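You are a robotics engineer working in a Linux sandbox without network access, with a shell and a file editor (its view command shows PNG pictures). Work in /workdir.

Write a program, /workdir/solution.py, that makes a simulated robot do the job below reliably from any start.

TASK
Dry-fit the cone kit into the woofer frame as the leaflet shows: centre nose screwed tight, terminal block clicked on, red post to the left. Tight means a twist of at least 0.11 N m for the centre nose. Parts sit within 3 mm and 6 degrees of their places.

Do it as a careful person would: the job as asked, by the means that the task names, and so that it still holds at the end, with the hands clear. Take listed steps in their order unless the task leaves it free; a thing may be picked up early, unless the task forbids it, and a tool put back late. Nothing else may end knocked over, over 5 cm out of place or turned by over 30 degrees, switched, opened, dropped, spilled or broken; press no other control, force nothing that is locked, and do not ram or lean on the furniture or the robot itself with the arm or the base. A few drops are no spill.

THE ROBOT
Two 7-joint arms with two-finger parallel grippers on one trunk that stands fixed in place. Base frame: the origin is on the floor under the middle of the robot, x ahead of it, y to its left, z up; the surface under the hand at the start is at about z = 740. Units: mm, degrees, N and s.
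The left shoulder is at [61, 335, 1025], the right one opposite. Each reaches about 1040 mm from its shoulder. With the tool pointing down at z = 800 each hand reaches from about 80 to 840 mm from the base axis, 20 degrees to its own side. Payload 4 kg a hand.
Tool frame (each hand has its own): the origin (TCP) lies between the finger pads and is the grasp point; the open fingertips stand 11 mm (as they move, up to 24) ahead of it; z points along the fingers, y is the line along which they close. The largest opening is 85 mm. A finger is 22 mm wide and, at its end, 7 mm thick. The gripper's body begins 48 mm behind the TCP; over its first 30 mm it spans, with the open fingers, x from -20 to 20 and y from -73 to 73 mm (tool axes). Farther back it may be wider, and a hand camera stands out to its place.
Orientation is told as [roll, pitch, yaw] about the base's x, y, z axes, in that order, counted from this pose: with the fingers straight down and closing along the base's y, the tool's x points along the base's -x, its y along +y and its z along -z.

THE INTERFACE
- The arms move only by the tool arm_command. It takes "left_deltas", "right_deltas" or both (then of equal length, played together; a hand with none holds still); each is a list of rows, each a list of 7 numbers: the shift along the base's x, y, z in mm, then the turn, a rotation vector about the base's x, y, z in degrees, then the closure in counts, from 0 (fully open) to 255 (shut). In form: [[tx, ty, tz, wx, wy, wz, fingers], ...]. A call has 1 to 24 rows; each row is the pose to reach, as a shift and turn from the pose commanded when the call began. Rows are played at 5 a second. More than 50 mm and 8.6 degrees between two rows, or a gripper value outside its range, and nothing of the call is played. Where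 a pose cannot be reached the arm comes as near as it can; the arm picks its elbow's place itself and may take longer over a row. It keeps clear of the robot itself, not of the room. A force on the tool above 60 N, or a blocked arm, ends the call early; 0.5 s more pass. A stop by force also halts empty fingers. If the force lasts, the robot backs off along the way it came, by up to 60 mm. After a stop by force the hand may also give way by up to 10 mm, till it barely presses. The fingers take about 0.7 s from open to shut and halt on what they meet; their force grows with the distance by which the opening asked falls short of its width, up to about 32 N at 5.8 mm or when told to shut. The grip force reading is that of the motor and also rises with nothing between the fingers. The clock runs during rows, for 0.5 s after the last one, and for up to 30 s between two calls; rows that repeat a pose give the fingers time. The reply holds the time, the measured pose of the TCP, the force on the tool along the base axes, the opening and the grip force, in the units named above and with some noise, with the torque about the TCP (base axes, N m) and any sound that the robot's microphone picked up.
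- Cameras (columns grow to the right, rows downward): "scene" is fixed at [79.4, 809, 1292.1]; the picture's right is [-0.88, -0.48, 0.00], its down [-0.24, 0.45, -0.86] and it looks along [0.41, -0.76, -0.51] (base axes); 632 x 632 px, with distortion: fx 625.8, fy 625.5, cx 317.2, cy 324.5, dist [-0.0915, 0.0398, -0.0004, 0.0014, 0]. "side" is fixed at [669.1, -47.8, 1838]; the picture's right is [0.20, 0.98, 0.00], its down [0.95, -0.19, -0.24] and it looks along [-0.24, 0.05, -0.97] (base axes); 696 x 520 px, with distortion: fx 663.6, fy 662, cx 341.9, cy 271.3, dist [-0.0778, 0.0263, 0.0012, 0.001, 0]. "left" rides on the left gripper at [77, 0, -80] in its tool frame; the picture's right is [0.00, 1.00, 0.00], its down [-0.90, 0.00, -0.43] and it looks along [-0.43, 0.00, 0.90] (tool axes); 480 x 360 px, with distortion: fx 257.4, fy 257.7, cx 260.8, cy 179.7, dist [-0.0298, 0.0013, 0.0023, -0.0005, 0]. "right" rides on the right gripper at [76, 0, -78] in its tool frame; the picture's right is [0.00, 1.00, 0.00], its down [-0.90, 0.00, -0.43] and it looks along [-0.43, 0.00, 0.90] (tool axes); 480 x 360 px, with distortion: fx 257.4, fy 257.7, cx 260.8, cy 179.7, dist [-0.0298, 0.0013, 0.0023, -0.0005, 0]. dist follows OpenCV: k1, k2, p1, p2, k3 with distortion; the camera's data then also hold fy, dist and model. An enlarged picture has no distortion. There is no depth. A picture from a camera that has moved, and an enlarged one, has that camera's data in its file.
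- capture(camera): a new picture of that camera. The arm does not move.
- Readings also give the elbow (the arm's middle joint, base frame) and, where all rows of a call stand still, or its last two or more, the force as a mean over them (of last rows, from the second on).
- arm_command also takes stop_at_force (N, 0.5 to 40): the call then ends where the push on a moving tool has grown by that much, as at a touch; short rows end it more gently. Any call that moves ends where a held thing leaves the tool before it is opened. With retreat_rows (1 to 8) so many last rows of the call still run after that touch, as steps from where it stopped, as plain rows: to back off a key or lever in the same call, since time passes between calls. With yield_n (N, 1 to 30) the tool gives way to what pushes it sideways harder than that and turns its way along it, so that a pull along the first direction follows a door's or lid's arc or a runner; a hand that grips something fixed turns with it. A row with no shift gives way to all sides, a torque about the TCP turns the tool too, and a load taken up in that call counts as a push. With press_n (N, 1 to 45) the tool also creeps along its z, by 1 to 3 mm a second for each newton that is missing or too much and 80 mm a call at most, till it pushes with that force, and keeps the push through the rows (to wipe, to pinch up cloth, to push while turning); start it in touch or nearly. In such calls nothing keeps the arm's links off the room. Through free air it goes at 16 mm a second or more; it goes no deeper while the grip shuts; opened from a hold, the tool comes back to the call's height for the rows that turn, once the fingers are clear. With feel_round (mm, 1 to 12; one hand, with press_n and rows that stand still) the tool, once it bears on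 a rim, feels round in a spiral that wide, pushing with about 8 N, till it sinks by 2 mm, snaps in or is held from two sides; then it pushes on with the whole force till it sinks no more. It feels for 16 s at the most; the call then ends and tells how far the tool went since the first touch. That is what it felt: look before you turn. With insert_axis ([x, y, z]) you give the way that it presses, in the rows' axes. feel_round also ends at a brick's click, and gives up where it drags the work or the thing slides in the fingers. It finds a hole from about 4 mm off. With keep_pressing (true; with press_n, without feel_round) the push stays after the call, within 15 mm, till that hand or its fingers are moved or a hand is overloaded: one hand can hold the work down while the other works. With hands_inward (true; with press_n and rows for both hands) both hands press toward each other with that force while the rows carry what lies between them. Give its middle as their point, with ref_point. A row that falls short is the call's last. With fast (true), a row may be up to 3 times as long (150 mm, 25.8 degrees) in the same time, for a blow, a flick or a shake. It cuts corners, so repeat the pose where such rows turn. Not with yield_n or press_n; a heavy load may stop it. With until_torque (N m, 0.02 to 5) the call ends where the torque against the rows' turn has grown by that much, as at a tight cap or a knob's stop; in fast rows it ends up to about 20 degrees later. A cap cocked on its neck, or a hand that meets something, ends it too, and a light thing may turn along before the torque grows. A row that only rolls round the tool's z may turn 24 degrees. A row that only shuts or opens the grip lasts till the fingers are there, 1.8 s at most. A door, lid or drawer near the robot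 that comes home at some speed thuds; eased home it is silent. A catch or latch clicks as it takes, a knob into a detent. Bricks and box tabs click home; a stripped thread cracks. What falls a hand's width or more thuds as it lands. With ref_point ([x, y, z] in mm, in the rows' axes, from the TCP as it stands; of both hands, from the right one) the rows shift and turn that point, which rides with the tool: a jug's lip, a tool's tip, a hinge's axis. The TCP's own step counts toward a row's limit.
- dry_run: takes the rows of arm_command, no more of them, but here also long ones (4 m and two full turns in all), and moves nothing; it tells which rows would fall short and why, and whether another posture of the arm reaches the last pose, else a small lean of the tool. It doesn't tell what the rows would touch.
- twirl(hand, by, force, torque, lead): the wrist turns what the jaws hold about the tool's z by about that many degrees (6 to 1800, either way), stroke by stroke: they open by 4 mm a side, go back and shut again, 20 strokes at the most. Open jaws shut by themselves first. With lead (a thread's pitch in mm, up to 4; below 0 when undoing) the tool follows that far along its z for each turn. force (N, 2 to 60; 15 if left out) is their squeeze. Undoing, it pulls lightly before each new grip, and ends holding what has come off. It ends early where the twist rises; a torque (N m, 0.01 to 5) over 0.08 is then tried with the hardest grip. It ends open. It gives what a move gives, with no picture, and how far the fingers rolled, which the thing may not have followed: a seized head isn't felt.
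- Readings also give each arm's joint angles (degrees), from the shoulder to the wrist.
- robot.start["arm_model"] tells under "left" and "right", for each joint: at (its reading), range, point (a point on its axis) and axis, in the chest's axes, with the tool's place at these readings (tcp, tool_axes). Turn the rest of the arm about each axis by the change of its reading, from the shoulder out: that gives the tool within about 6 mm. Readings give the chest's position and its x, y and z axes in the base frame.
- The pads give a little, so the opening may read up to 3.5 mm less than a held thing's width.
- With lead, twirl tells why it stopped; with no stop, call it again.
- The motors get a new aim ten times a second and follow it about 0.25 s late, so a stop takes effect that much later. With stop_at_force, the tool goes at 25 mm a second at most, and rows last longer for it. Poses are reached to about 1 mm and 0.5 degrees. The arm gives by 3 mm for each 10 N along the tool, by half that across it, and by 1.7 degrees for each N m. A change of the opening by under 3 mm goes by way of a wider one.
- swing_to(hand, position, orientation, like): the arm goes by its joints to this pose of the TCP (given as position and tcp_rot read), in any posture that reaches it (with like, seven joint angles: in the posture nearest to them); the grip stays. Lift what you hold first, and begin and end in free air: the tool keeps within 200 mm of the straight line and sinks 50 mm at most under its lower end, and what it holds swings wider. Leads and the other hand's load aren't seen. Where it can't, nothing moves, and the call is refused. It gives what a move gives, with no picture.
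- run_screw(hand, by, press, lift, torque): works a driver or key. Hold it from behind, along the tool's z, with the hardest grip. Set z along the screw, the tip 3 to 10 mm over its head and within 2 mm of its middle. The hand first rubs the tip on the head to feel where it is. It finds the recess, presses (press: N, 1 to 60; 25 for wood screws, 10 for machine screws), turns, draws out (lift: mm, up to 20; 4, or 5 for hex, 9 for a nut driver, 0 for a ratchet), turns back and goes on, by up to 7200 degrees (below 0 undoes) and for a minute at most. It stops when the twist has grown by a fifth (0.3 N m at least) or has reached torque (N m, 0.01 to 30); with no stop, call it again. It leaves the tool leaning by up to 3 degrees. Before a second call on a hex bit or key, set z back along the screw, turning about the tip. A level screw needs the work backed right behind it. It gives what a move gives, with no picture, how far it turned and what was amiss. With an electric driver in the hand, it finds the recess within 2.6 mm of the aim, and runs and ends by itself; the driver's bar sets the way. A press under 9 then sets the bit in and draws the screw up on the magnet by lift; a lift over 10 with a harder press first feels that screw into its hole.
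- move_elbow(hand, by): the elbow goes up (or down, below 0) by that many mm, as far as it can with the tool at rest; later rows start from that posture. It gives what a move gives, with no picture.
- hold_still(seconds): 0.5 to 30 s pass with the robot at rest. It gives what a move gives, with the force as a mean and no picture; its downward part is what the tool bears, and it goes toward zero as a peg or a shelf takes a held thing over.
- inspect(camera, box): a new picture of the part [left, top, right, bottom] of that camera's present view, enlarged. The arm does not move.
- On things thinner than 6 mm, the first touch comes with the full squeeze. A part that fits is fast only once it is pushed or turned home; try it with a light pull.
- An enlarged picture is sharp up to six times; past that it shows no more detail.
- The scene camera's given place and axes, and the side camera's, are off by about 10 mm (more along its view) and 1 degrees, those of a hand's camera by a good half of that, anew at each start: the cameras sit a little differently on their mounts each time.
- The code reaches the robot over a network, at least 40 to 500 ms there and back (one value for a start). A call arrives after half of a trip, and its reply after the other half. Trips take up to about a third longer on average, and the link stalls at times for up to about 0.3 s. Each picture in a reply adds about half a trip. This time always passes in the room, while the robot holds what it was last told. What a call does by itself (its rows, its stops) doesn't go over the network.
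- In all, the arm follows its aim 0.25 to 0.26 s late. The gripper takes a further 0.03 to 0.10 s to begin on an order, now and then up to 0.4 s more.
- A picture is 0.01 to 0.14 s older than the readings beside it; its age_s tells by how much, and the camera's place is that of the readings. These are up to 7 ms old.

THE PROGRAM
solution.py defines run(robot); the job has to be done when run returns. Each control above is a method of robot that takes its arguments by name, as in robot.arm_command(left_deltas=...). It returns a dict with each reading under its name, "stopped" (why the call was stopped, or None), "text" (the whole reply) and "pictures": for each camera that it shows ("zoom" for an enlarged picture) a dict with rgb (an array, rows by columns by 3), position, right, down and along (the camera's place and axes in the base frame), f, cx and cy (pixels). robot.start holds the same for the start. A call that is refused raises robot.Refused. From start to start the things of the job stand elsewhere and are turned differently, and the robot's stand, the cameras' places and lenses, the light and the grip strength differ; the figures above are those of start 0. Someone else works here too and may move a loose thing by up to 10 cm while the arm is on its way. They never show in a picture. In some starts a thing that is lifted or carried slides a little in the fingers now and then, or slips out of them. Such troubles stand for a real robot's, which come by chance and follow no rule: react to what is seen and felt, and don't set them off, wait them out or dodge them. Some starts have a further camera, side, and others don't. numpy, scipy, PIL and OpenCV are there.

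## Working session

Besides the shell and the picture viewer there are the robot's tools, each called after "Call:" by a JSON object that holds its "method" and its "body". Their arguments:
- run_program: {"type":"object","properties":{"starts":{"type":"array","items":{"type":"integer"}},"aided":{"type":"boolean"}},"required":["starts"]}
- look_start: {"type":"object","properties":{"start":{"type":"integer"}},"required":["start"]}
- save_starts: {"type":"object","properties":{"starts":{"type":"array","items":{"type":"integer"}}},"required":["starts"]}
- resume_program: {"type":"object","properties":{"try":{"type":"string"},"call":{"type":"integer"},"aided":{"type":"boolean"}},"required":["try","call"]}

Start 0 reads:
t: 0.0
left_position: [448.0, 103.5, 1037.0]
left_tcp_rot: [0.0, 0.0, 0.0]
left_contact_force: [-0.1, 0.2, 0.0]
left_moment: [0.04, -0.02, -0.01]
left_width: 85.0
left_grip_force: 0.0
left_joint angles: [6.2, 24.0, -36.3, 82.6, 14.3, 78.0, 136.9]
left_elbow: [230.0, 318.3, 1410.7]
right_position: [403.5, -220.7, 1096.1]
right_tcp_rot: [0.0, -0.1, 0.1]
right_contact_force: [-0.5, 0.4, 0.2]
right_moment: [0.01, 0.03, 0.0]
right_width: 85.3
right_grip_force: 0.1
right_joint angles: [-37.5, 19.3, -75.1, 88.7, 18.7, 86.2, 142.0]
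right_elbow: [158.7, -415.9, 1424.1]
chest position: [-0.0, 0.1, 1024.9]
chest axes: [[1.0, 0.0004, 0.0], [-0.0004, 1.0, 0.0], [0.0, 0.0, 1.0]]
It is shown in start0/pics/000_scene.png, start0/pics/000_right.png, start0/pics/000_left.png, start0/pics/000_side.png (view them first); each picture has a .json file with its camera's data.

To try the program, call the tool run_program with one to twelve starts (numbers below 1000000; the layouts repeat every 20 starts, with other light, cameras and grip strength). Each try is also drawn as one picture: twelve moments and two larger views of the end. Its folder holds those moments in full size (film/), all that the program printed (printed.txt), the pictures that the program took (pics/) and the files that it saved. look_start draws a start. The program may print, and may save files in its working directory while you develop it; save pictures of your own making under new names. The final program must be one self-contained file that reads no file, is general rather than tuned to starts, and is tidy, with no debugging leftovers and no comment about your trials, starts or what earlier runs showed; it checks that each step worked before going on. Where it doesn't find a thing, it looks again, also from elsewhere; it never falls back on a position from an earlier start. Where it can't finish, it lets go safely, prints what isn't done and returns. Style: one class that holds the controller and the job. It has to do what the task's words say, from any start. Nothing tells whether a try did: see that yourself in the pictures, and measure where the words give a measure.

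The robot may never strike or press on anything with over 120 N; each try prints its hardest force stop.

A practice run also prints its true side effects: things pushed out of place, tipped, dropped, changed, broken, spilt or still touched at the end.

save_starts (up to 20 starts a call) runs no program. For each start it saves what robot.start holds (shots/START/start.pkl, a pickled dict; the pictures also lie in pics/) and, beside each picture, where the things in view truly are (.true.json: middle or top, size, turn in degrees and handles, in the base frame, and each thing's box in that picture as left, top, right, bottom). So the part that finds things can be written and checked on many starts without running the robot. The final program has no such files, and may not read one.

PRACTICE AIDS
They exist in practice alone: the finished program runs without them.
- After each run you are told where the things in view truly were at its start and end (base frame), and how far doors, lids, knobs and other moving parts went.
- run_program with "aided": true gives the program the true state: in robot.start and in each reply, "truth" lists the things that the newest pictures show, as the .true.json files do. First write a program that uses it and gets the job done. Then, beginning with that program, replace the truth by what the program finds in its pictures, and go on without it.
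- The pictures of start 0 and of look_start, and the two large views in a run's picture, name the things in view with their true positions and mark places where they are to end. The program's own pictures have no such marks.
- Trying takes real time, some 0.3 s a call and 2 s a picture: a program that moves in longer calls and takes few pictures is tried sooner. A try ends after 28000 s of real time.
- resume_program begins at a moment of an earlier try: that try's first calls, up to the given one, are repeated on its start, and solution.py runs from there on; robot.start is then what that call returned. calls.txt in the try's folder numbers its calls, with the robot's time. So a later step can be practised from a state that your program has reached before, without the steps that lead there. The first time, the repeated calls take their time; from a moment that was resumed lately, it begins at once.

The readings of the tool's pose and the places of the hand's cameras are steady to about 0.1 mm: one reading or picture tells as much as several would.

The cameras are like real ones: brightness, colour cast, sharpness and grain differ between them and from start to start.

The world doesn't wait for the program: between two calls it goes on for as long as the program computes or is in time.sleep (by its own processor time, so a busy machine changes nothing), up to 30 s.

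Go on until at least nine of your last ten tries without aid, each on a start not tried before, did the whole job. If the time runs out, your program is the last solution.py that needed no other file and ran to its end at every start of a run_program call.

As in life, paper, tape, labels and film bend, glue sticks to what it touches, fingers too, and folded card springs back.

```bash
cd /workdir; ls -laR . | head -50; cat start0/pics/*.json; nproc; free -g; python3 -c "import cv2, numpy, scipy; print(cv2.__version__, numpy.__version__, scipy.__version__)"
```

```text
.:
total 16
drwxr-xr-x  4 agent agent 4096 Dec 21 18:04 .
drwxr-xr-x 22 root  root  4096 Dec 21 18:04 ..
drwxr-xr-x  2 agent agent 4096 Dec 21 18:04 pics
drwxr-xr-x  3 agent agent 4096 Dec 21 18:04 start0

./pics:
total 8
drwxr-xr-x 2 agent agent 4096 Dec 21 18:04 .
drwxr-xr-x 4 agent agent 4096 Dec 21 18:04 ..

./start0:
total 12
drwxr-xr-x 3 agent agent 4096 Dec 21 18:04 .
drwxr-xr-x 4 agent agent 4096 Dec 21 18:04 ..
drwxr-xr-x 2 agent agent 4096 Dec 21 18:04 pics

./start0/pics:
total 1368
drwxr-xr-x 2 agent agent   4096 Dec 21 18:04 .
drwxr-xr-x 3 agent agent   4096 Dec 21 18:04 ..
-rw-r--r-- 1 agent agent    272 Jan  1  1970 000_left.json
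-rw-r--r-- 1 agent agent 241378 Jan  1  1970 000_left.png
-rw-r--r-- 1 agent agent    273 Jan  1  1970 000_right.json
-rw-r--r-- 1 agent agent 206607 Jan  1  1970 000_right.png
-rw-r--r-- 1 agent agent    273 Jan  1  1970 000_scene.json
-rw-r--r-- 1 agent agent 475388 Jan  1  1970 000_scene.png
-rw-r--r-- 1 agent agent    270 Jan  1  1970 000_side.json
-rw-r--r-- 1 agent agent 444404 Jan  1  1970 000_side.png
{"position": [371.8, 104.4, 1116.9], "right": [-0.0025, 1.0, 0.0001], "down": [0.9032, 0.0022, 0.4293], "along": [0.4293, 0.0011, -0.9032], "f": 257.4, "cx": 260.8, "cy": 179.7, "fy": 257.7, "dist": [-0.0298, 0.0013, 0.0023, -0.0005, 0], "model": "radial", "age_s": 0.053}{"position": [326.9, -222.0, 1173.8], "right": [-0.0024, 1.0, 0.0006], "down": [0.9027, 0.0019, 0.4304], "along": [0.4304, 0.0016, -0.9027], "f": 257.4, "cx": 260.8, "cy": 179.7, "fy": 257.7, "dist": [-0.0298, 0.0013, 0.0023, -0.0005, 0], "model": "radial", "age_s": 0.042}{"position": [79.4, 809.0, 1292.1], "right": [-0.8788, -0.4773, 0.0], "down": [-0.2442, 0.4497, -0.8592], "along": [0.4101, -0.755, -0.5117], "f": 625.8, "cx": 317.2, "cy": 324.5, "fy": 625.5, "dist": [-0.0915, 0.0398, -0.0004, 0.0014, 0], "model": "radial", "age_s": 0.04}{"position": [669.1, -47.8, 1838.0], "right": [0.195, 0.9808, 0.0], "down": [0.9518, -0.1892, -0.2413], "along": [-0.2366, 0.047, -0.9705], "f": 663.6, "cx": 341.9, "cy": 271.3, "fy": 662.0, "dist": [-0.0778, 0.0263, 0.0012, 0.001, 0], "model": "radial", "age_s": 0.038}2
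               total        used        free      shared  buff/cache   available
Mem:               3           0           3           0           0           3
Swap:              0           0           0
4.12.0 2.3.5 1.16.1
```

View /workdir/start0/pics/000_scene.png

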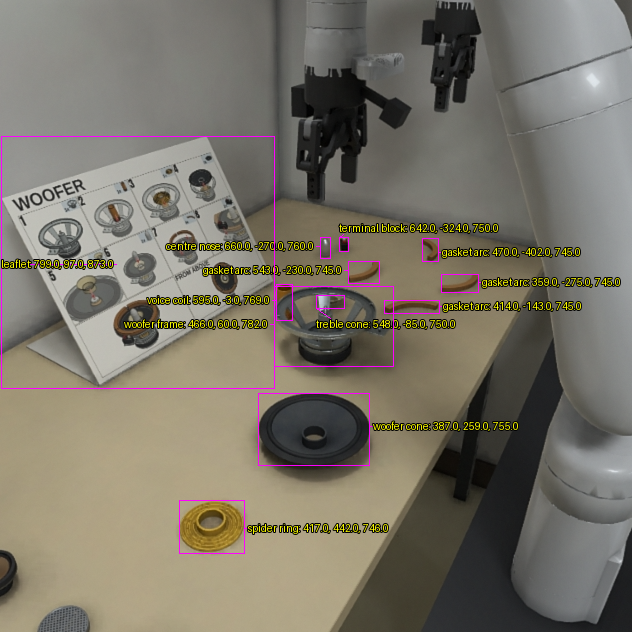

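View /workdir/start0/pics/000_right.png

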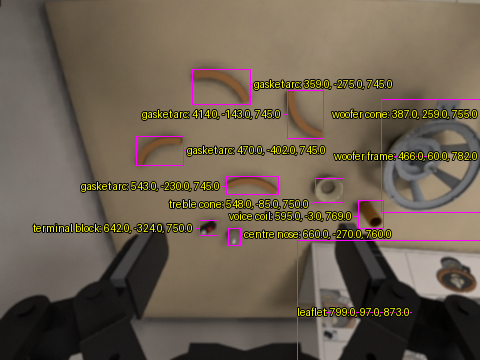

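View /workdir/start0/pics/000_left.png

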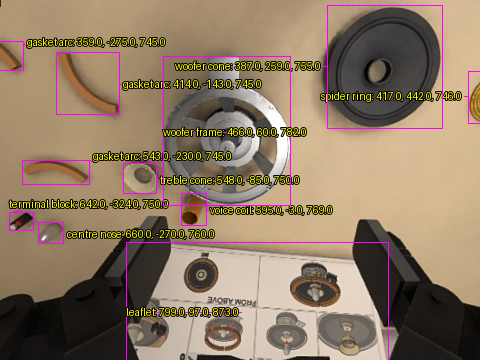

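View /workdir/start0/pics/000_side.png

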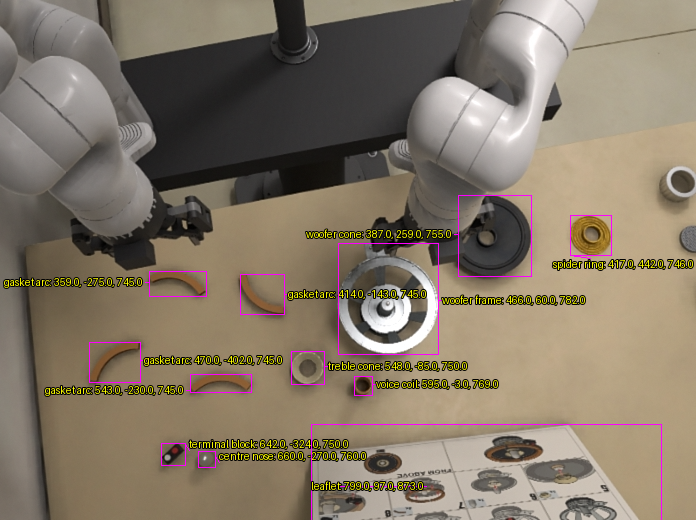

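Call:
{"method": "save_starts", "body": {"starts": [0,1,2,3,4,5,6,7,8,9,10,11,12,13,14,15,16,17,18,19]}}

```text
shots/0: start.pkl, pics/000_scene.true.json, pics/000_right.true.json, pics/000_left.true.json, pics/000_side.true.json
shots/1: start.pkl, pics/000_scene.true.json, pics/000_right.true.json, pics/000_left.true.json, pics/000_side.true.json
shots/2: start.pkl, pics/000_scene.true.json, pics/000_right.true.json, pics/000_left.true.json, pics/000_side.true.json
shots/3: start.pkl, pics/000_scene.true.json, pics/000_right.true.json, pics/000_left.true.json, pics/000_side.true.json
shots/4: start.pkl, pics/000_scene.true.json, pics/000_right.true.json, pics/000_left.true.json, pics/000_side.true.json
shots/5: start.pkl, pics/000_scene.true.json, pics/000_right.true.json, pics/000_left.true.json, pics/000_side.true.json
shots/6: start.pkl, pics/000_scene.true.json, pics/000_right.true.json, pics/000_left.true.json, pics/000_side.true.json
shots/7: start.pkl, pics/000_scene.true.json, pics/000_right.true.json, pics/000_left.true.json, pics/000_side.true.json
shots/8: start.pkl, pics/000_scene.true.json, pics/000_right.true.json, pics/000_left.true.json, pics/000_side.true.json
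shots/9: start.pkl, pics/000_scene.true.json, pics/000_right.true.json, pics/000_left.true.json, pics/000_side.true.json
shots/10: start.pkl, pics/000_scene.true.json, pics/000_right.true.json, pics/000_left.true.json, pics/000_side.true.json
shots/11: start.pkl, pics/000_scene.true.json, pics/000_right.true.json, pics/000_left.true.json, pics/000_side.true.json
shots/12: start.pkl, pics/000_scene.true.json, pics/000_right.true.json, pics/000_left.true.json, pics/000_side.true.json
shots/13: start.pkl, pics/000_scene.true.json, pics/000_right.true.json, pics/000_left.true.json, pics/000_side.true.json
shots/14: start.pkl, pics/000_scene.true.json, pics/000_right.true.json, pics/000_left.true.json, pics/000_side.true.json
shots/15: start.pkl, pics/000_scene.true.json, pics/000_right.true.json, pics/000_left.true.json, pics/000_side.true.json
shots/16: start.pkl, pics/000_scene.true.json, pics/000_right.true.json, pics/000_left.true.json, pics/000_side.true.json
shots/17: start.pkl, pics/000_scene.true.json, pics/000_right.true.json, pics/000_left.true.json, pics/000_side.true.json
shots/18: start.pkl, pics/000_scene.true.json, pics/000_right.true.json, pics/000_left.true.json, pics/000_side.true.json
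shots/19: start.pkl, pics/000_scene.true.json, pics/000_right.true.json, pics/000_left.true.json, pics/000_side.true.json
```

```bash
cd /workdir; ls shots shots/0 shots/0/pics; cat shots/0/pics/000_scene.true.json
```

```text
shots:
0
1
10
11
12
13
14
15
16
17
18
19
2
3
4
5
6
7
8
9

shots/0:
pics
start.pkl

shots/0/pics:
000_left.json
000_left.png
000_left.true.json
000_right.json
000_right.png
000_right.true.json
000_scene.json
000_scene.png
000_scene.true.json
000_side.json
000_side.png
000_side.true.json
{"time_s": 0.0, "things": [{"name": "voice coil", "centre": [595.0, -3.0, 769.0], "size": [27.0, 25.0, 58.0], "yaw": 69.0, "tilt": 0, "foot_top_z": [740.0, 798.0], "box": [276, 284, 292, 320]}, {"name": "spider ring", "centre": [417.0, 442.0, 746.0], "size": [72.0, 68.0, 12.0], "yaw": -2.0, "tilt": 0, "foot_top_z": [740.0, 752.0], "box": [179, 500, 244, 553]}, {"name": "woofer cone", "centre": [387.0, 259.0, 755.0], "size": [144.0, 144.0, 30.0], "yaw": -1.0, "tilt": 0, "foot_top_z": [740.0, 770.0], "box": [258, 393, 369, 465]}, {"name": "treble cone", "centre": [548.0, -85.0, 750.0], "size": [52.0, 49.0, 20.0], "yaw": 114.0, "tilt": 0, "foot_top_z": [740.0, 760.0], "box": [316, 295, 344, 308]}, {"name": "gasket arc", "centre": [414.0, -143.0, 745.0], "size": [102.0, 28.0, 10.0], "yaw": -142.0, "tilt": 0, "foot_top_z": [740.0, 750.0], "box": [384, 300, 439, 313]}, {"name": "gasket arc", "centre": [470.0, -402.0, 745.0], "size": [102.0, 28.0, 10.0], "yaw": 118.0, "tilt": 0, "foot_top_z": [740.0, 750.0], "box": [422, 238, 438, 261]}, {"name": "gasket arc", "centre": [543.0, -230.0, 745.0], "size": [102.0, 28.0, 10.0], "yaw": 81.0, "tilt": 0, "foot_top_z": [740.0, 750.0], "box": [348, 261, 379, 283]}, {"name": "gasket arc", "centre": [359.0, -275.0, 745.0], "size": [102.0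, 28.0, 10.0], "yaw": 64.0, "tilt": 0, "foot_top_z": [740.0, 750.0], "box": [441, 274, 478, 292]}, {"name": "centre nose", "centre": [660.0, -270.0, 760.0], "size": [23.0, 23.0, 41.0], "yaw": 178.0, "tilt": 0, "foot_top_z": [740.0, 781.0], "box": [320, 237, 330, 258]}, {"name": "terminal block", "centre": [642.0, -324.0, 750.0], "size": [32.0, 16.0, 21.0], "yaw": -57.0, "tilt": 0, "foot_top_z": [740.0, 761.0], "box": [339, 237, 348, 251]}, {"name": "woofer frame", "centre": [466.0, 60.0, 782.0], "size": [158.0, 185.0, 84.0], "yaw": -90.0, "tilt": 0, "foot_top_z": [740.0, 824.0], "box": [274, 286, 393, 366]}, {"name": "leaflet", "centre": [799.0, 97.0, 873.0], "size": [420.0, 193.0, 265.0], "yaw": -95.0, "tilt": 0, "foot_top_z": [740.0, 1005.0], "box": [1, 136, 274, 388]}]}
```

```bash
cd /workdir; cat > tools.py <<'E'
import pickle, json, glob, numpy as np
def truth(s):
    out={}
    for f in glob.glob(f'shots/{s}/pics/*.true.json'):
        for t in json.load(open(f))['things']:
            out[(t['name'],tuple(t['centre']))]=t
    return list(out.values())
E
python3 - <<'E'
from tools import *
d=pickle.load(open('shots/0/start.pkl','rb'))
for k,v in d.items():
    if k!='pictures': print(k,v)
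for s in range(20):
    d=pickle.load(open(f'shots/{s}/start.pkl','rb'))
    print(s,list(d['pictures']),d['left_position'],d['right_position'],d['chest position'])
    for t in sorted(truth(s),key=lambda t:t['name']): print('   ',t['name'],t['centre'],t['size'],t['yaw'])
    if s>2: break
E
```

```text
stopped None
text t: 0.0
left_position: [448.0, 103.5, 1037.0]
left_tcp_rot: [0.0, 0.0, 0.0]
left_contact_force: [-0.1, 0.2, 0.0]
left_moment: [0.04, -0.02, -0.01]
left_width: 85.0
left_grip_force: 0.0
left_joint angles: [6.2, 24.0, -36.3, 82.6, 14.3, 78.0, 136.9]
left_elbow: [230.0, 318.3, 1410.7]
right_position: [403.5, -220.7, 1096.1]
right_tcp_rot: [0.0, -0.1, 0.1]
right_contact_force: [-0.5, 0.4, 0.2]
right_moment: [0.01, 0.03, 0.0]
right_width: 85.3
right_grip_force: 0.1
right_joint angles: [-37.5, 19.3, -75.1, 88.7, 18.7, 86.2, 142.0]
right_elbow: [158.7, -415.9, 1424.1]
chest position: [-0.0, 0.1, 1024.9]
chest axes: [[1.0, 0.0004, 0.0], [-0.0004, 1.0, 0.0], [0.0, 0.0, 1.0]]
t 0.0
left_position [448.0, 103.5, 1037.0]
left_tcp_rot [0.0, 0.0, 0.0]
left_contact_force [-0.1, 0.2, 0.0]
left_moment [0.04, -0.02, -0.01]
left_width 85.0
left_grip_force 0.0
left_joint angles [6.2, 24.0, -36.3, 82.6, 14.3, 78.0, 136.9]
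left_elbow [230.0, 318.3, 1410.7]
right_position [403.5, -220.7, 1096.1]
right_tcp_rot [0.0, -0.1, 0.1]
right_contact_force [-0.5, 0.4, 0.2]
right_moment [0.01, 0.03, 0.0]
right_width 85.3
right_grip_force 0.1
right_joint angles [-37.5, 19.3, -75.1, 88.7, 18.7, 86.2, 142.0]
right_elbow [158.7, -415.9, 1424.1]
chest position [-0.0, 0.1, 1024.9]
chest axes [[1.0, 0.0004, 0.0], [-0.0004, 1.0, 0.0], [0.0, 0.0, 1.0]]
arm_model {'left': {'at': [6.19, 24.04, -36.31, 82.63, 14.28, 77.97, 136.88], 'range': [[-175.0, 175.0], [-126.0, 126.0], [-175.0, 175.0], [2.0, 145.0], [-175.0, 175.0], [-117.0, 117.0], [-175.0, 175.0]], 'point': [[60.0, 330.0, -128.4], [60.6, 335.3, 0.0], [146.5, 332.4, 192.1], [227.7, 318.5, 385.8], [372.6, 174.5, 343.9], [448.1, 103.6, 321.8], [448.0, 103.4, 154.3]], 'axis': [[0.0, 0.0, -1.0], [0.1078, 0.9942, 0.0], [0.4051, -0.0439, 0.9132], [0.6245, 0.7428, -0.2413], [0.7142, -0.6681, -0.2086], [0.6832, 0.7303, 0.0], [0.0, 0.0, -1.0]], 'slides': [False, False, False, False, False, False, False], 'tcp': [448.0, 103.4, 12.3], 'tool_axes': [[-1.0, -0.0005, 0.0], [-0.0005, 1.0, 0.0], [0.0, 0.0, -1.0]]}, 'right': {'at': [-37.47, 19.31, -75.08, 88.74, 18.7, 86.24, 142.02], 'range': [[-175.0, 175.0], [-126.0, 126.0], [-175.0, 175.0], [2.0, 145.0], [-175.0, 175.0], [-117.0, 117.0], [-175.0, 175.0]], 'point': [[60.0, -330.0, -128.4], [56.7, -334.3, 0.0], [108.1, -381.7, 198.5], [159.7, -419.1, 399.1], [320.0, -286.2, 387.7], [403.1, -221.0, 380.9], [403.2, -220.8, 213.5]], 'axis': [[0.0, 0.0, 1.0], [0.6084, 0.7937, 0.0], [-0.2625, 0.2012, -0.9437], [-0.5671, 0.7592, 0.3196], [-0.7863, -0.6145, 0.0644], [-0.6158, 0.7879, -0.0004], [-0.0012, -0.0005, 1.0]], 'slides': [False, False, False, False, False, False, False], 'tcp': [403.4, -220.7, 71.4], 'tool_axes': [[-1.0,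 -0.0005, -0.0012], [-0.0005, 1.0, 0.0005], [0.0012, 0.0005, -1.0]]}}
0 ['scene', 'right', 'left', 'side'] [448.0, 103.5, 1037.0] [403.5, -220.7, 1096.1] [-0.0, 0.1, 1024.9]
    centre nose [660.0, -270.0, 760.0] [23.0, 23.0, 41.0] 178.0
    gasket arc [414.0, -143.0, 745.0] [102.0, 28.0, 10.0] -142.0
    gasket arc [470.0, -402.0, 745.0] [102.0, 28.0, 10.0] 118.0
    gasket arc [543.0, -230.0, 745.0] [102.0, 28.0, 10.0] 81.0
    gasket arc [359.0, -275.0, 745.0] [102.0, 28.0, 10.0] 64.0
    leaflet [799.0, 97.0, 873.0] [420.0, 193.0, 265.0] -95.0
    spider ring [417.0, 442.0, 746.0] [72.0, 68.0, 12.0] -2.0
    terminal block [642.0, -324.0, 750.0] [32.0, 16.0, 21.0] -57.0
    treble cone [548.0, -85.0, 750.0] [52.0, 49.0, 20.0] 114.0
    voice coil [595.0, -3.0, 769.0] [27.0, 25.0, 58.0] 69.0
    woofer cone [387.0, 259.0, 755.0] [144.0, 144.0, 30.0] -1.0
    woofer frame [466.0, 60.0, 782.0] [158.0, 185.0, 84.0] -90.0
1 ['scene', 'right', 'left', 'side'] [373.4, 46.1, 1051.8] [404.5, -219.1, 1086.8] [-0.0, 0.1, 1024.7]
    centre nose [684.0, -200.0, 760.0] [23.0, 23.0, 41.0] -164.0
    gasket arc [436.0, -374.0, 745.0] [102.0, 28.0, 10.0] 78.0
    gasket arc [365.0, -259.0, 745.0] [102.0, 28.0, 10.0] -159.0
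    gasket arc [544.0, -337.0, 745.0] [102.0, 28.0, 10.0] -86.0
    gasket arc [484.0, -95.0, 745.0] [102.0, 28.0, 10.0] -129.0
    leaflet [761.0, 116.0, 873.0] [420.0, 193.0, 265.0] -92.0
    spider ring [316.0, 366.0, 746.0] [72.0, 68.0, 12.0] -149.0
    terminal block [712.0, -281.0, 750.0] [32.0, 16.0, 21.0] -27.0
    treble cone [577.0, -84.0, 750.0] [52.0, 49.0, 20.0] -76.0
    voice coil [317.0, 32.0, 769.0] [27.0, 25.0, 58.0] -172.0
    woofer cone [546.0, 275.0, 755.0] [144.0, 144.0, 30.0] -111.0
    woofer frame [466.0, 60.0, 782.0] [158.0, 185.0, 84.0] -90.0
2 ['scene', 'right', 'left', 'side'] [513.2, 179.3, 997.8] [488.2, -238.7, 1063.7] [-0.0, -0.0, 1024.8]
    centre nose [731.0, -136.0, 760.0] [23.0, 23.0, 41.0] -140.0
    gasket arc [418.0, -334.0, 745.0] [102.0, 28.0, 10.0] 95.0
    gasket arc [672.0, -322.0, 745.0] [102.0, 28.0, 10.0] -169.0
    gasket arc [415.0, 19.0, 745.0] [102.0, 28.0, 10.0] 83.0
    gasket arc [465.0, -185.0, 745.0] [102.0, 28.0, 10.0] -76.0
    leaflet [834.0, 122.0, 873.0] [420.0, 193.0, 265.0] -92.0
    spider ring [420.0, 269.0, 746.0] [72.0, 68.0, 12.0] -99.0
    terminal block [677.0, -113.0, 750.0] [32.0, 16.0, 21.0] 132.0
    treble cone [549.0, -131.0, 750.0] [52.0, 49.0, 20.0] -160.0
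    voice coil [402.0, 173.0, 769.0] [27.0, 25.0, 58.0] 53.0
    woofer cone [613.0, 302.0, 755.0] [144.0, 144.0, 30.0] -43.0
    woofer frame [566.0, 60.0, 782.0] [158.0, 185.0, 84.0] -90.0
3 ['scene', 'right', 'left', 'side'] [498.6, 216.0, 1037.0] [413.0, -202.6, 1083.5] [0.0, -0.0, 1024.8]
    centre nose [595.0, -238.0, 760.0] [23.0, 23.0, 41.0] -89.0
    gasket arc [414.0, -196.0, 745.0] [102.0, 28.0, 10.0] 140.0
    gasket arc [378.0, -293.0, 745.0] [102.0, 28.0, 10.0] 178.0
    gasket arc [667.0, -111.0, 745.0] [102.0, 28.0, 10.0] -122.0
    gasket arc [622.0, -339.0, 745.0] [102.0, 28.0, 10.0] -56.0
    leaflet [848.0, 35.0, 873.0] [420.0, 193.0, 265.0] -86.0
    spider ring [571.0, 370.0, 746.0] [72.0, 68.0, 12.0] -31.0
    terminal block [780.0, -258.0, 750.0] [32.0, 16.0, 21.0] -82.0
    treble cone [528.0, -120.0, 750.0] [52.0, 49.0, 20.0] -11.0
    voice coil [343.0, 94.0, 769.0] [27.0, 25.0, 58.0] -148.0
    woofer cone [487.0, 207.0, 755.0] [144.0, 144.0, 30.0] -17.0
    woofer frame [516.0, 10.0, 782.0] [158.0, 185.0, 84.0] -90.0
```

```bash
cd /workdir; python3 - <<'E'
import cv2, numpy as np
for k in range(2):
    ims=[cv2.resize(cv2.imread(f'shots/{s}/pics/000_scene.png'),(420,420),interpolation=cv2.INTER_AREA) for s in range(k*10,k*10+10)]
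    ims+= [np.zeros_like(ims[0])]*2
    cv2.imwrite(f'pics/scenes{k}.png',np.vstack([np.hstack(ims[i*4:i*4+4]) for i in range(3)]))
E
```

```text
(no output)
```

View /workdir/pics/scenes0.png

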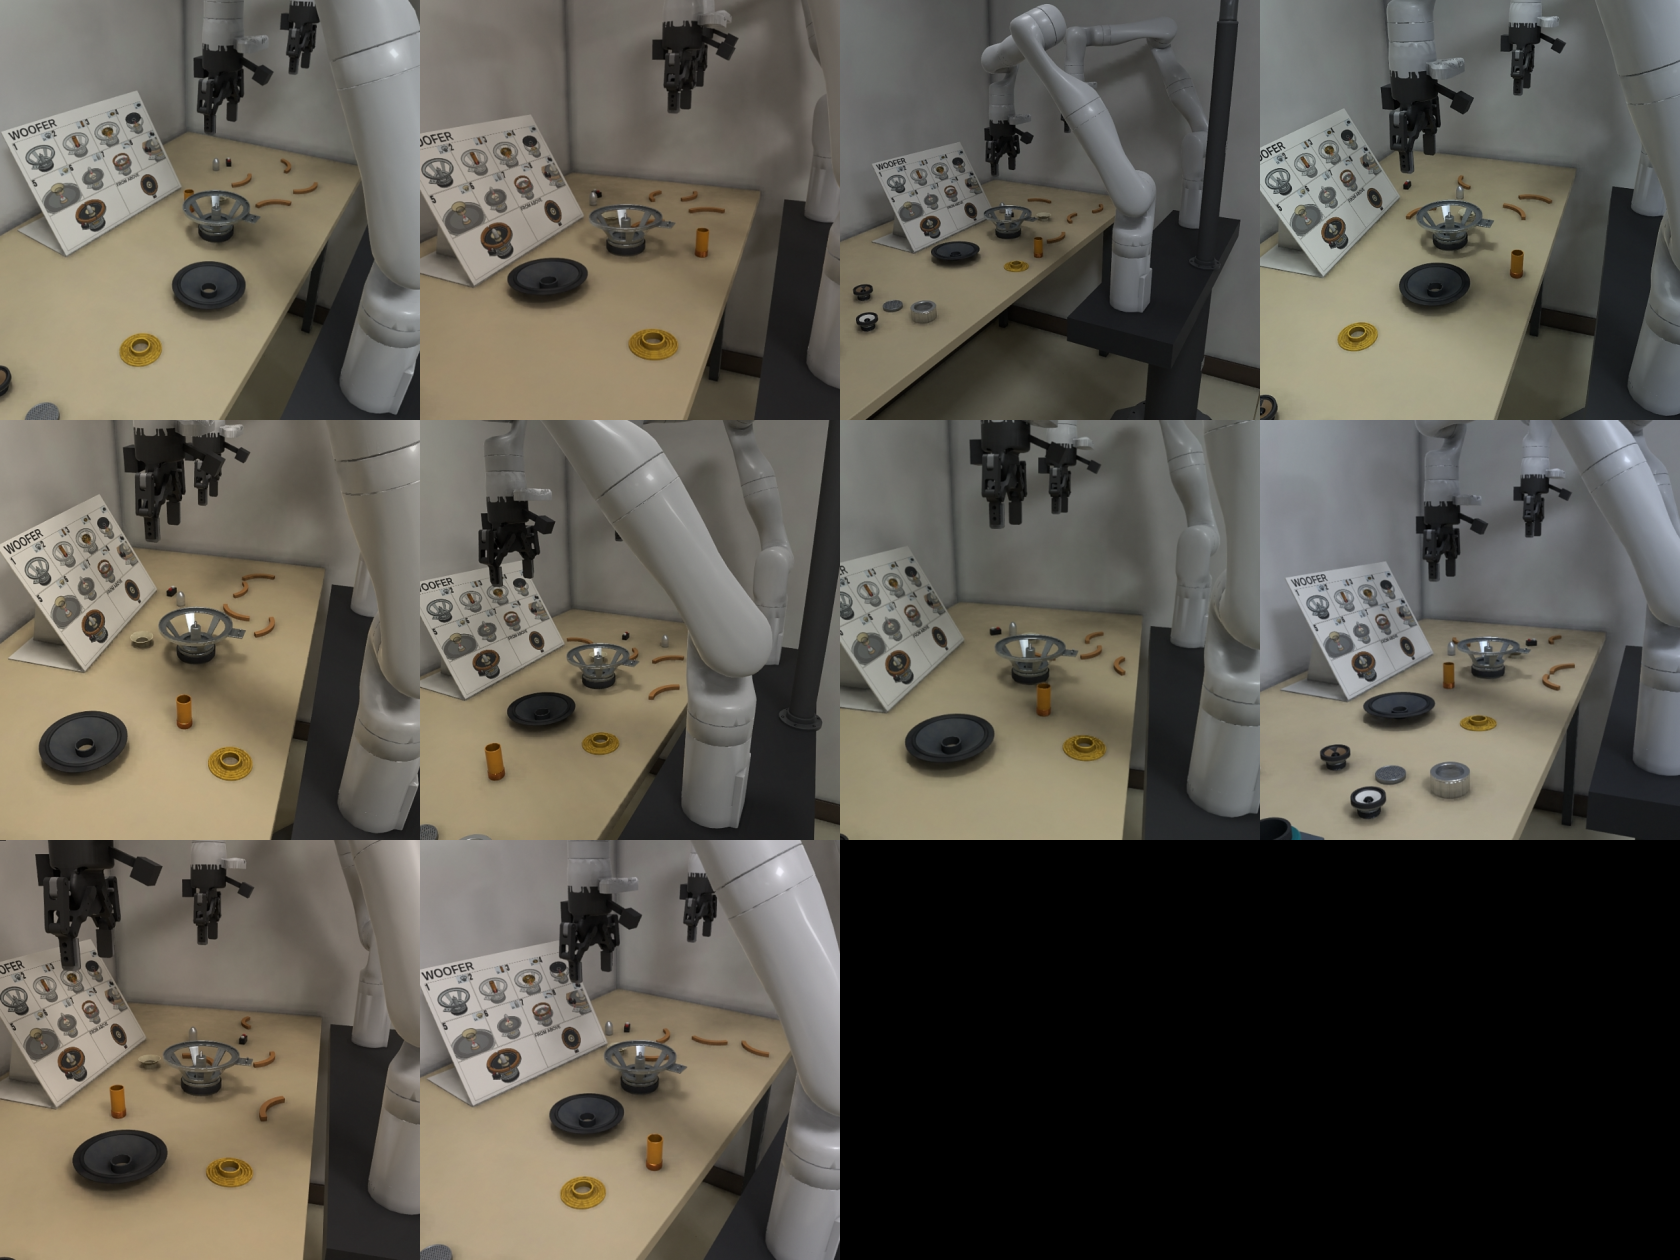

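```bash
cd /workdir; python3 - <<'E'
from tools import *
import cv2
from collections import defaultdict
R=defaultdict(list)
tiles=[]
for s in range(20):
    d=pickle.load(open(f'shots/{s}/start.pkl','rb'))
    print(s,list(d['pictures']),d['left_position'],d['right_position'],d['left_tcp_rot'],d['right_tcp_rot'], [ (t['centre'],t['yaw']) for t in truth(s) if t['name'] in('woofer frame','leaflet')])
    im=np.full((280,420,3),255,np.uint8)
    def P(x,y): return (int(230-y*0.36),int(340-x*0.36))
    for t in truth(s):
        R[t['name']].append(t['centre']+[t['yaw']])
        c=t['centre'];a=np.radians(t['yaw']);sx,sy=t['size'][:2]
        pts=[P(c[0]+np.cos(a)*i*sx/2-np.sin(a)*j*sy/2,c[1]+np.sin(a)*i*sx/2+np.cos(a)*j*sy/2) for i,j in((1,1),(1,-1),(-1,-1),(-1,1))]
        col={'gasket arc':(0,100,200),'voice coil':(0,160,255),'spider ring':(0,220,220),'terminal block':(0,0,255),'centre nose':(255,0,0),'treble cone':(0,160,0)}.get(t['name'],(0,0,0))
        if t['name'] in('woofer cone','spider ring','treble cone','voice coil','centre nose'): cv2.circle(im,P(*c[:2]),int(sx*.18),col,1)
        else: cv2.polylines(im,[np.array(pts)],True,col,1)
    cv2.putText(im,str(s),(5,20),0,.7,(0,0,0),2); cv2.rectangle(im,(0,0),(419,279),(150,150,150))
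    tiles.append(im)
cv2.imwrite('pics/layouts.png',np.vstack([np.hstack(tiles[i*4:i*4+4]) for i in range(5)]))
for k,v in R.items(): v=np.array(v); print(k,len(v),v.min(0),v.max(0))
E
```

```text
0 ['scene', 'right', 'left', 'side'] [448.0, 103.5, 1037.0] [403.5, -220.7, 1096.1] [0.0, 0.0, 0.0] [0.0, -0.1, 0.1] [([466.0, 60.0, 782.0], -90.0), ([799.0, 97.0, 873.0], -95.0)]
1 ['scene', 'right', 'left', 'side'] [373.4, 46.1, 1051.8] [404.5, -219.1, 1086.8] [0.0, 0.0, 0.0] [0.0, -0.1, 0.0] [([466.0, 60.0, 782.0], -90.0), ([761.0, 116.0, 873.0], -92.0)]
2 ['scene', 'right', 'left', 'side'] [513.2, 179.3, 997.8] [488.2, -238.7, 1063.7] [0.0, 0.0, 0.0] [0.0, -0.1, 0.0] [([566.0, 60.0, 782.0], -90.0), ([834.0, 122.0, 873.0], -92.0)]
3 ['scene', 'right', 'left', 'side'] [498.6, 216.0, 1037.0] [413.0, -202.6, 1083.5] [0.0, 0.0, 0.0] [0.0, -0.1, 0.0] [([516.0, 10.0, 782.0], -90.0), ([848.0, 35.0, 873.0], -86.0)]
4 ['scene', 'right', 'left', 'side'] [432.8, 155.5, 1073.9] [480.7, -252.9, 1023.9] [0.0, 0.0, 0.0] [-0.1, 0.0, 0.0] [([416.0, 10.0, 782.0], -90.0), ([730.0, -62.0, 873.0], -89.0)]
5 ['scene', 'right', 'left', 'side'] [495.5, 223.1, 1045.1] [430.3, -162.3, 1096.3] [0.0, 0.0, 0.1] [0.0, 0.0, 0.0] [([416.0, 10.0, 782.0], -90.0), ([758.0, 25.0, 873.0], -91.0)]
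6 ['scene', 'right', 'left', 'side'] [416.0, 195.7, 1102.0] [412.9, -202.6, 1106.7] [0.0, -0.1, 0.0] [0.1, -0.1, 0.0] [([416.0, 10.0, 782.0], -90.0)]
7 ['scene', 'right', 'left', 'side'] [520.6, 155.6, 1015.8] [410.2, -207.8, 1091.4] [0.0, 0.0, 0.0] [0.0, 0.0, 0.0] [([467.0, -40.0, 782.0], -90.0), ([789.0, 46.0, 873.0], -93.0)]
8 ['scene', 'right', 'left', 'side'] [489.7, 384.8, 1070.8] [452.4, -81.1, 1036.8] [0.0, 0.0, 0.0] [0.0, 0.0, 0.0] [([416.0, 60.0, 782.0], -90.0), ([759.0, 13.0, 873.0], -93.0)]
9 ['scene', 'right', 'left', 'side'] [511.2, 184.0, 1026.8] [489.0, -237.5, 1031.1] [0.0, 0.0, 0.0] [0.0, -0.1, 0.0] [([466.0, 60.0, 782.0], -90.0), ([790.0, 109.0, 873.0], -97.0)]
10 ['scene', 'right', 'left', 'side'] [518.1, 164.2, 1000.9] [414.0, -200.4, 1092.4] [0.0, 0.0, 0.0] [0.0, 0.0, 0.0] [([467.0, -40.0, 782.0], -90.0), ([799.0, 92.0, 873.0], -92.0)]
11 ['scene', 'right', 'left', 'side'] [548.4, 367.2, 1025.1] [528.3, -126.4, 1015.4] [0.0, 0.0, 0.0] [0.0, 0.0, 0.0] [([466.0, 60.0, 782.0], -90.0), ([795.0, 120.0, 873.0], -93.0)]
12 ['scene', 'right', 'left', 'side'] [434.5, 150.7, 1051.1] [478.7, -257.4, 1049.4] [0.0, 0.0, 0.0] [0.0, 0.0, 0.0] [([417.0, -40.0, 782.0], -90.0), ([734.0, -23.0, 873.0], -90.0)]
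13 ['scene', 'right', 'left', 'side'] [491.7, 231.3, 1035.3] [474.5, -265.4, 1047.1] [0.0, 0.0, 0.0] [0.0, -0.1, 0.0] [([516.0, 10.0, 782.0], -90.0)]
14 ['scene', 'right', 'left', 'side'] [486.5, 241.5, 1056.6] [516.3, -169.6, 1038.3] [0.0, 0.0, 0.0] [0.0, 0.0, 0.0] [([516.0, 60.0, 782.0], -90.0), ([831.0, 36.0, 873.0], -89.0)]
15 ['scene', 'right', 'left', 'side'] [452.9, 79.6, 1039.9] [504.2, -372.7, 1044.4] [0.0, 0.0, 0.0] [0.0, -0.1, 0.0] [([466.0, -90.0, 782.0], -90.0), ([761.0, -140.0, 873.0], -91.0)]
16 ['scene', 'right', 'left', 'side'] [489.0, 237.6, 997.2] [413.0, -202.6, 1106.2] [0.0, -0.1, 0.1] [0.0, 0.0, 0.0] [([516.0, 10.0, 782.0], -90.0)]
17 ['scene', 'right', 'left', 'side'] [375.9, 14.6, 1045.0] [539.4, -410.1, 1001.1] [0.0, 0.0, 0.0] [0.0, 0.0, 0.1] [([467.0, -40.0, 782.0], -90.0)]
18 ['scene', 'right', 'left', 'side'] [489.2, 337.8, 1079.7] [447.7, -105.2, 1084.4] [0.0, 0.0, 0.0] [0.0, 0.0, 0.0] [([466.0, 60.0, 782.0], -90.0), ([730.0, 49.0, 873.0], -97.0)]
19 ['scene', 'right', 'left', 'side'] [526.7, 134.1, 1016.3] [481.0, -253.7, 1043.7] [0.0, 0.0, 0.0] [0.0, -0.1, 0.0] [([466.0, 60.0, 782.0], -90.0), ([802.0, 107.0, 873.0], -93.0)]
voice coil 20 [ 287. -109.  769. -172.] [655. 412. 769. 162.]
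spider ring 20 [ 267.   83.  746. -167.] [571. 481. 746. 157.]
woofer cone 20 [ 387.  161.  755. -158.] [686. 435. 755. 166.]
treble cone 20 [ 457. -258.  750. -178.] [674.   4. 750. 149.]
gasket arc 80 [ 236. -483.  745. -176.] [793. 226. 745. 180.]
centre nose 20 [ 365. -313.  760. -164.] [731. -54. 760. 178.]
terminal block 20 [ 393. -388.  750. -162.] [ 780. -113.  750.  134.]
woofer frame 20 [416. -90. 782. -90.] [566.  60. 782. -90.]
leaflet 16 [ 730. -140.  873.  -97.] [848. 122. 873. -86.]
torn driver 6 [510. 520. 754. -90.] [610. 620. 754. -90.]
round grille 6 [410. 520. 744. -90.] [510. 620. 744. -90.]
bezel ring 5 [310. 570. 755. -90.] [410. 620. 755. -90.]
```

View /workdir/pics/layouts.png

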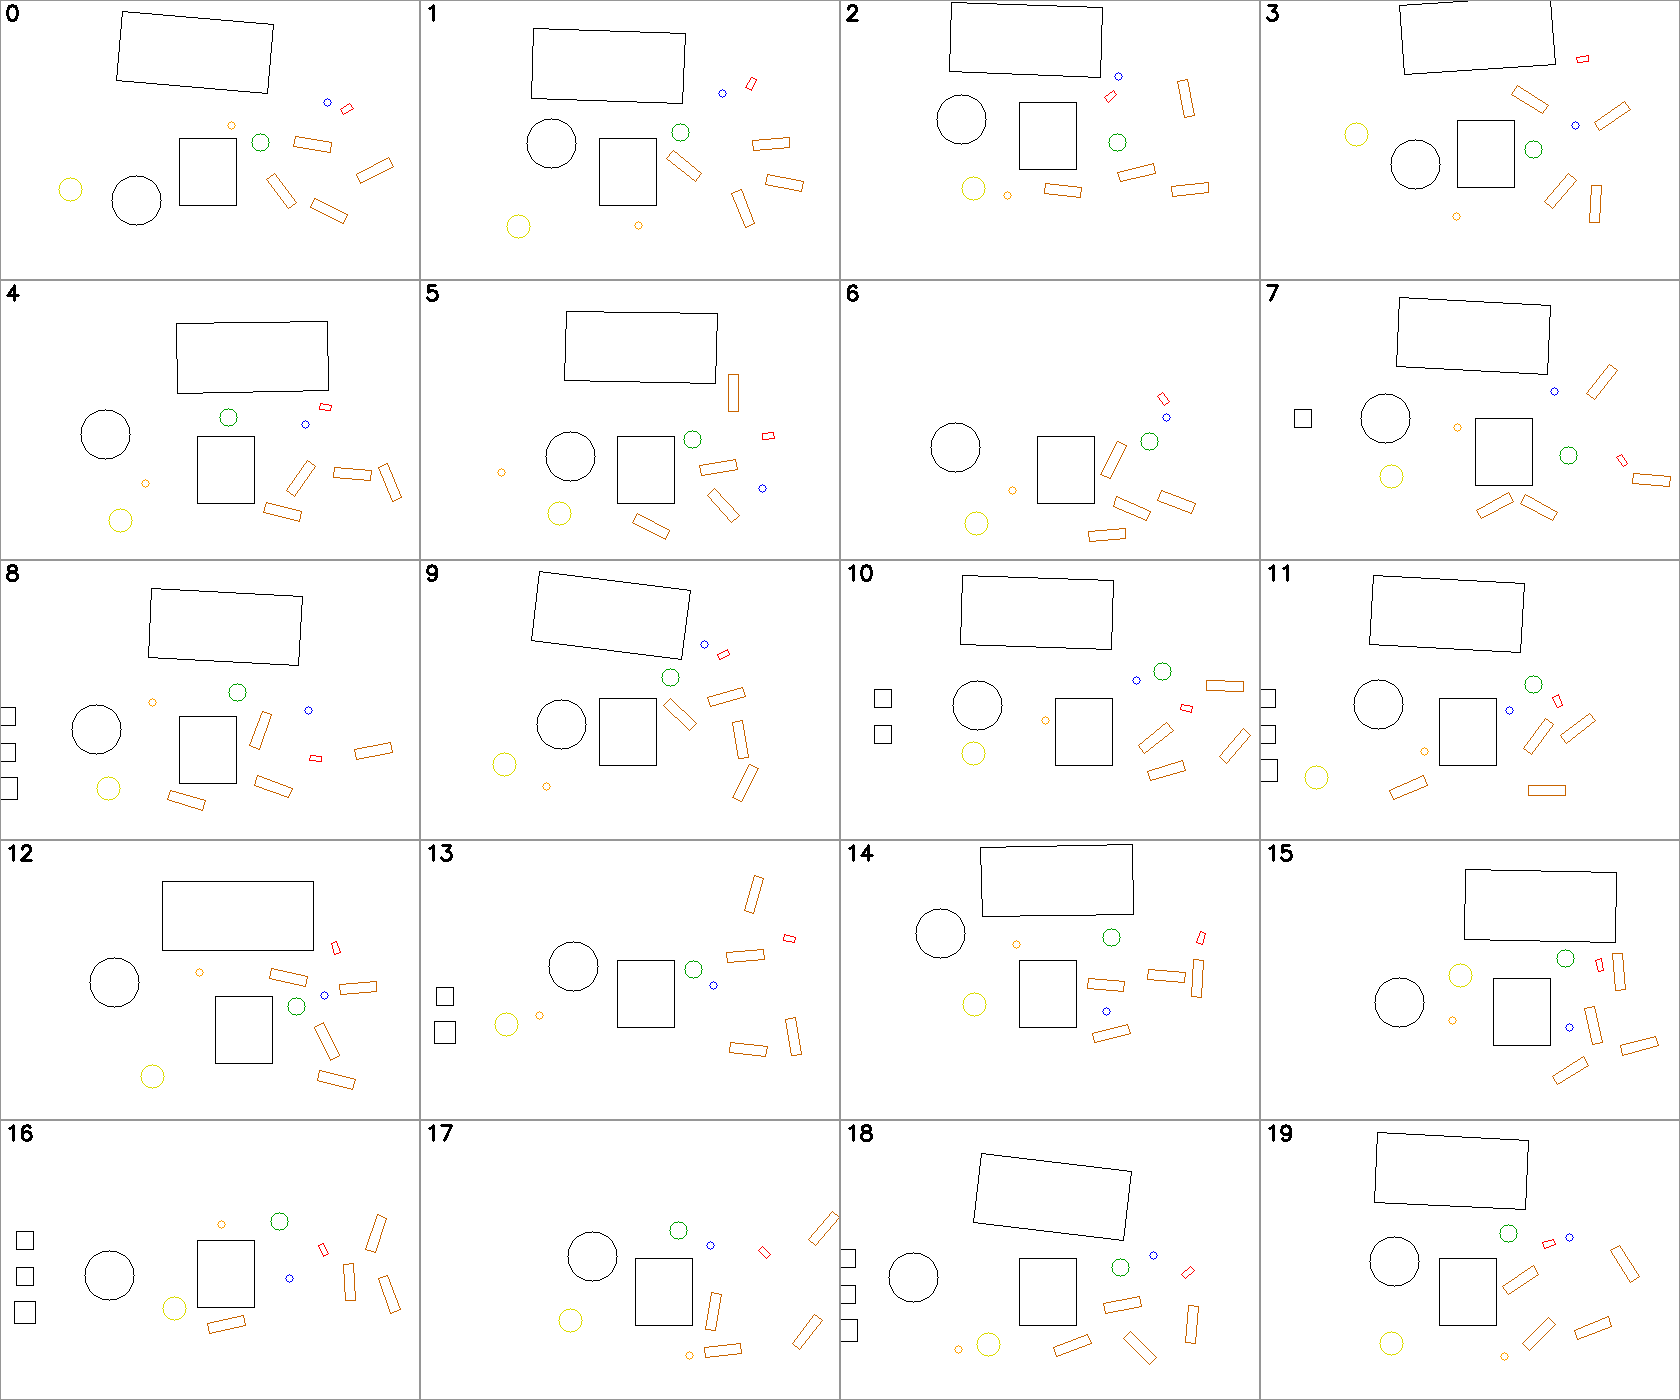

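```bash
cd /workdir; cat > base.py <<'E'
import numpy as np, cv2, pickle
from scipy.spatial.transform import Rotation as Rot
R0=np.diag([-1.,1,-1])
def rpy(r,p,y): return Rot.from_euler('xyz',[r,p,y],degrees=True)
class B:
    def __init__(s,robot):
        s.r=robot; s.last=robot.start; s.grip={'left':0,'right':0}; s.n=0
        s.cmd={h:s.pose(h) for h in s.grip}
    def pose(s,h): return np.array(s.last[h+'_position'],float), rpy(*s.last[h+'_tcp_rot'])
    def go(s,h,p=None,R=None,g=None,step=40,hold=0,**kw):
        p0,Rr=s.cmd[h]
        p=p0 if p is None else np.array(p,float); R=Rr if R is None else R
        if g is not None: s.grip[h]=g
        w=(R*Rr.inv()).as_rotvec(degrees=True); d=p-p0
        n=int(max(1,np.ceil(np.linalg.norm(d)/step),np.ceil(np.linalg.norm(w)/8)))
        rows=[[*(d*(i+1)/n),*(w*(i+1)/n),s.grip[h]] for i in range(n)]
        rows+=[rows[-1]]*hold
        rows=[[float(x) for x in r] for r in rows]
        assert len(rows)<=24
        s.last=s.r.arm_command(**{h+'_deltas':rows},**kw)
        s.cmd[h]=(p,R)
        if s.last['stopped'] or 'press_n' in kw: s.cmd[h]=s.pose(h)
        return s.last
    def say(s,h,tag=''):
        L=s.last; print(tag,'t',L['t'],L[h+'_position'],L[h+'_tcp_rot'],'F',L[h+'_contact_force'],'M',L[h+'_moment'],'w',L[h+'_width'],L[h+'_grip_force'],L['stopped'],{k:v for k,v in L.items() if 'sound' in k})
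    def keep(s,name,pic):
        pickle.dump(pic,open(name+'.pkl','wb')); cv2.imwrite(name+'.png',pic['rgb'][...,::-1])
    def zoom(s,cam,box,name):
        r=s.r.inspect(camera=cam,box=[int(b) for b in box]); s.keep(name,r['pictures']['zoom']); return r
    def cap(s,cam,name):
        r=s.r.capture(camera=cam); s.keep(name,r['pictures'][cam]); return r['pictures'][cam]
def proj(c,P):
    d=np.array(P,float)-c['position']; z=d@np.array(c['along'])
    return np.stack([c['cx']+c['f']*(d@np.array(c['right']))/z,c['cy']+c['f']*(d@np.array(c['down']))/z],-1)
E
cat base.py > solution.py; cat >> solution.py <<'E'
def run(robot):
    b=B(robot)
    r=b.go('left',[480,110,1030],rpy(0,-38,0),hold=2)
    print(r['text']); print({k:(v if k!='pictures' else list(v)) for k,v in r.items() if k!='text'})
    c=b.cap('left','lf')
    print({k:v for k,v in c.items() if k!='rgb'})
    for i,(x,y) in enumerate([(100,0),(250,0),(100,110),(250,110)]):
        r=b.zoom('left',[x,y,x+170,y+128],f'lz{i}')
    print(r['text']); print({k:(v if k!='rgb' else v.shape) for k,v in r['pictures']['zoom'].items()})
    r=b.zoom('scene',[0,130,280,390],'sz')
    r=b.zoom('scene',[270,275,400,375],'sz2')
    print({k:(v if k!='rgb' else v.shape) for k,v in r['pictures']['zoom'].items()})
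E
```

```text
(no output)
```

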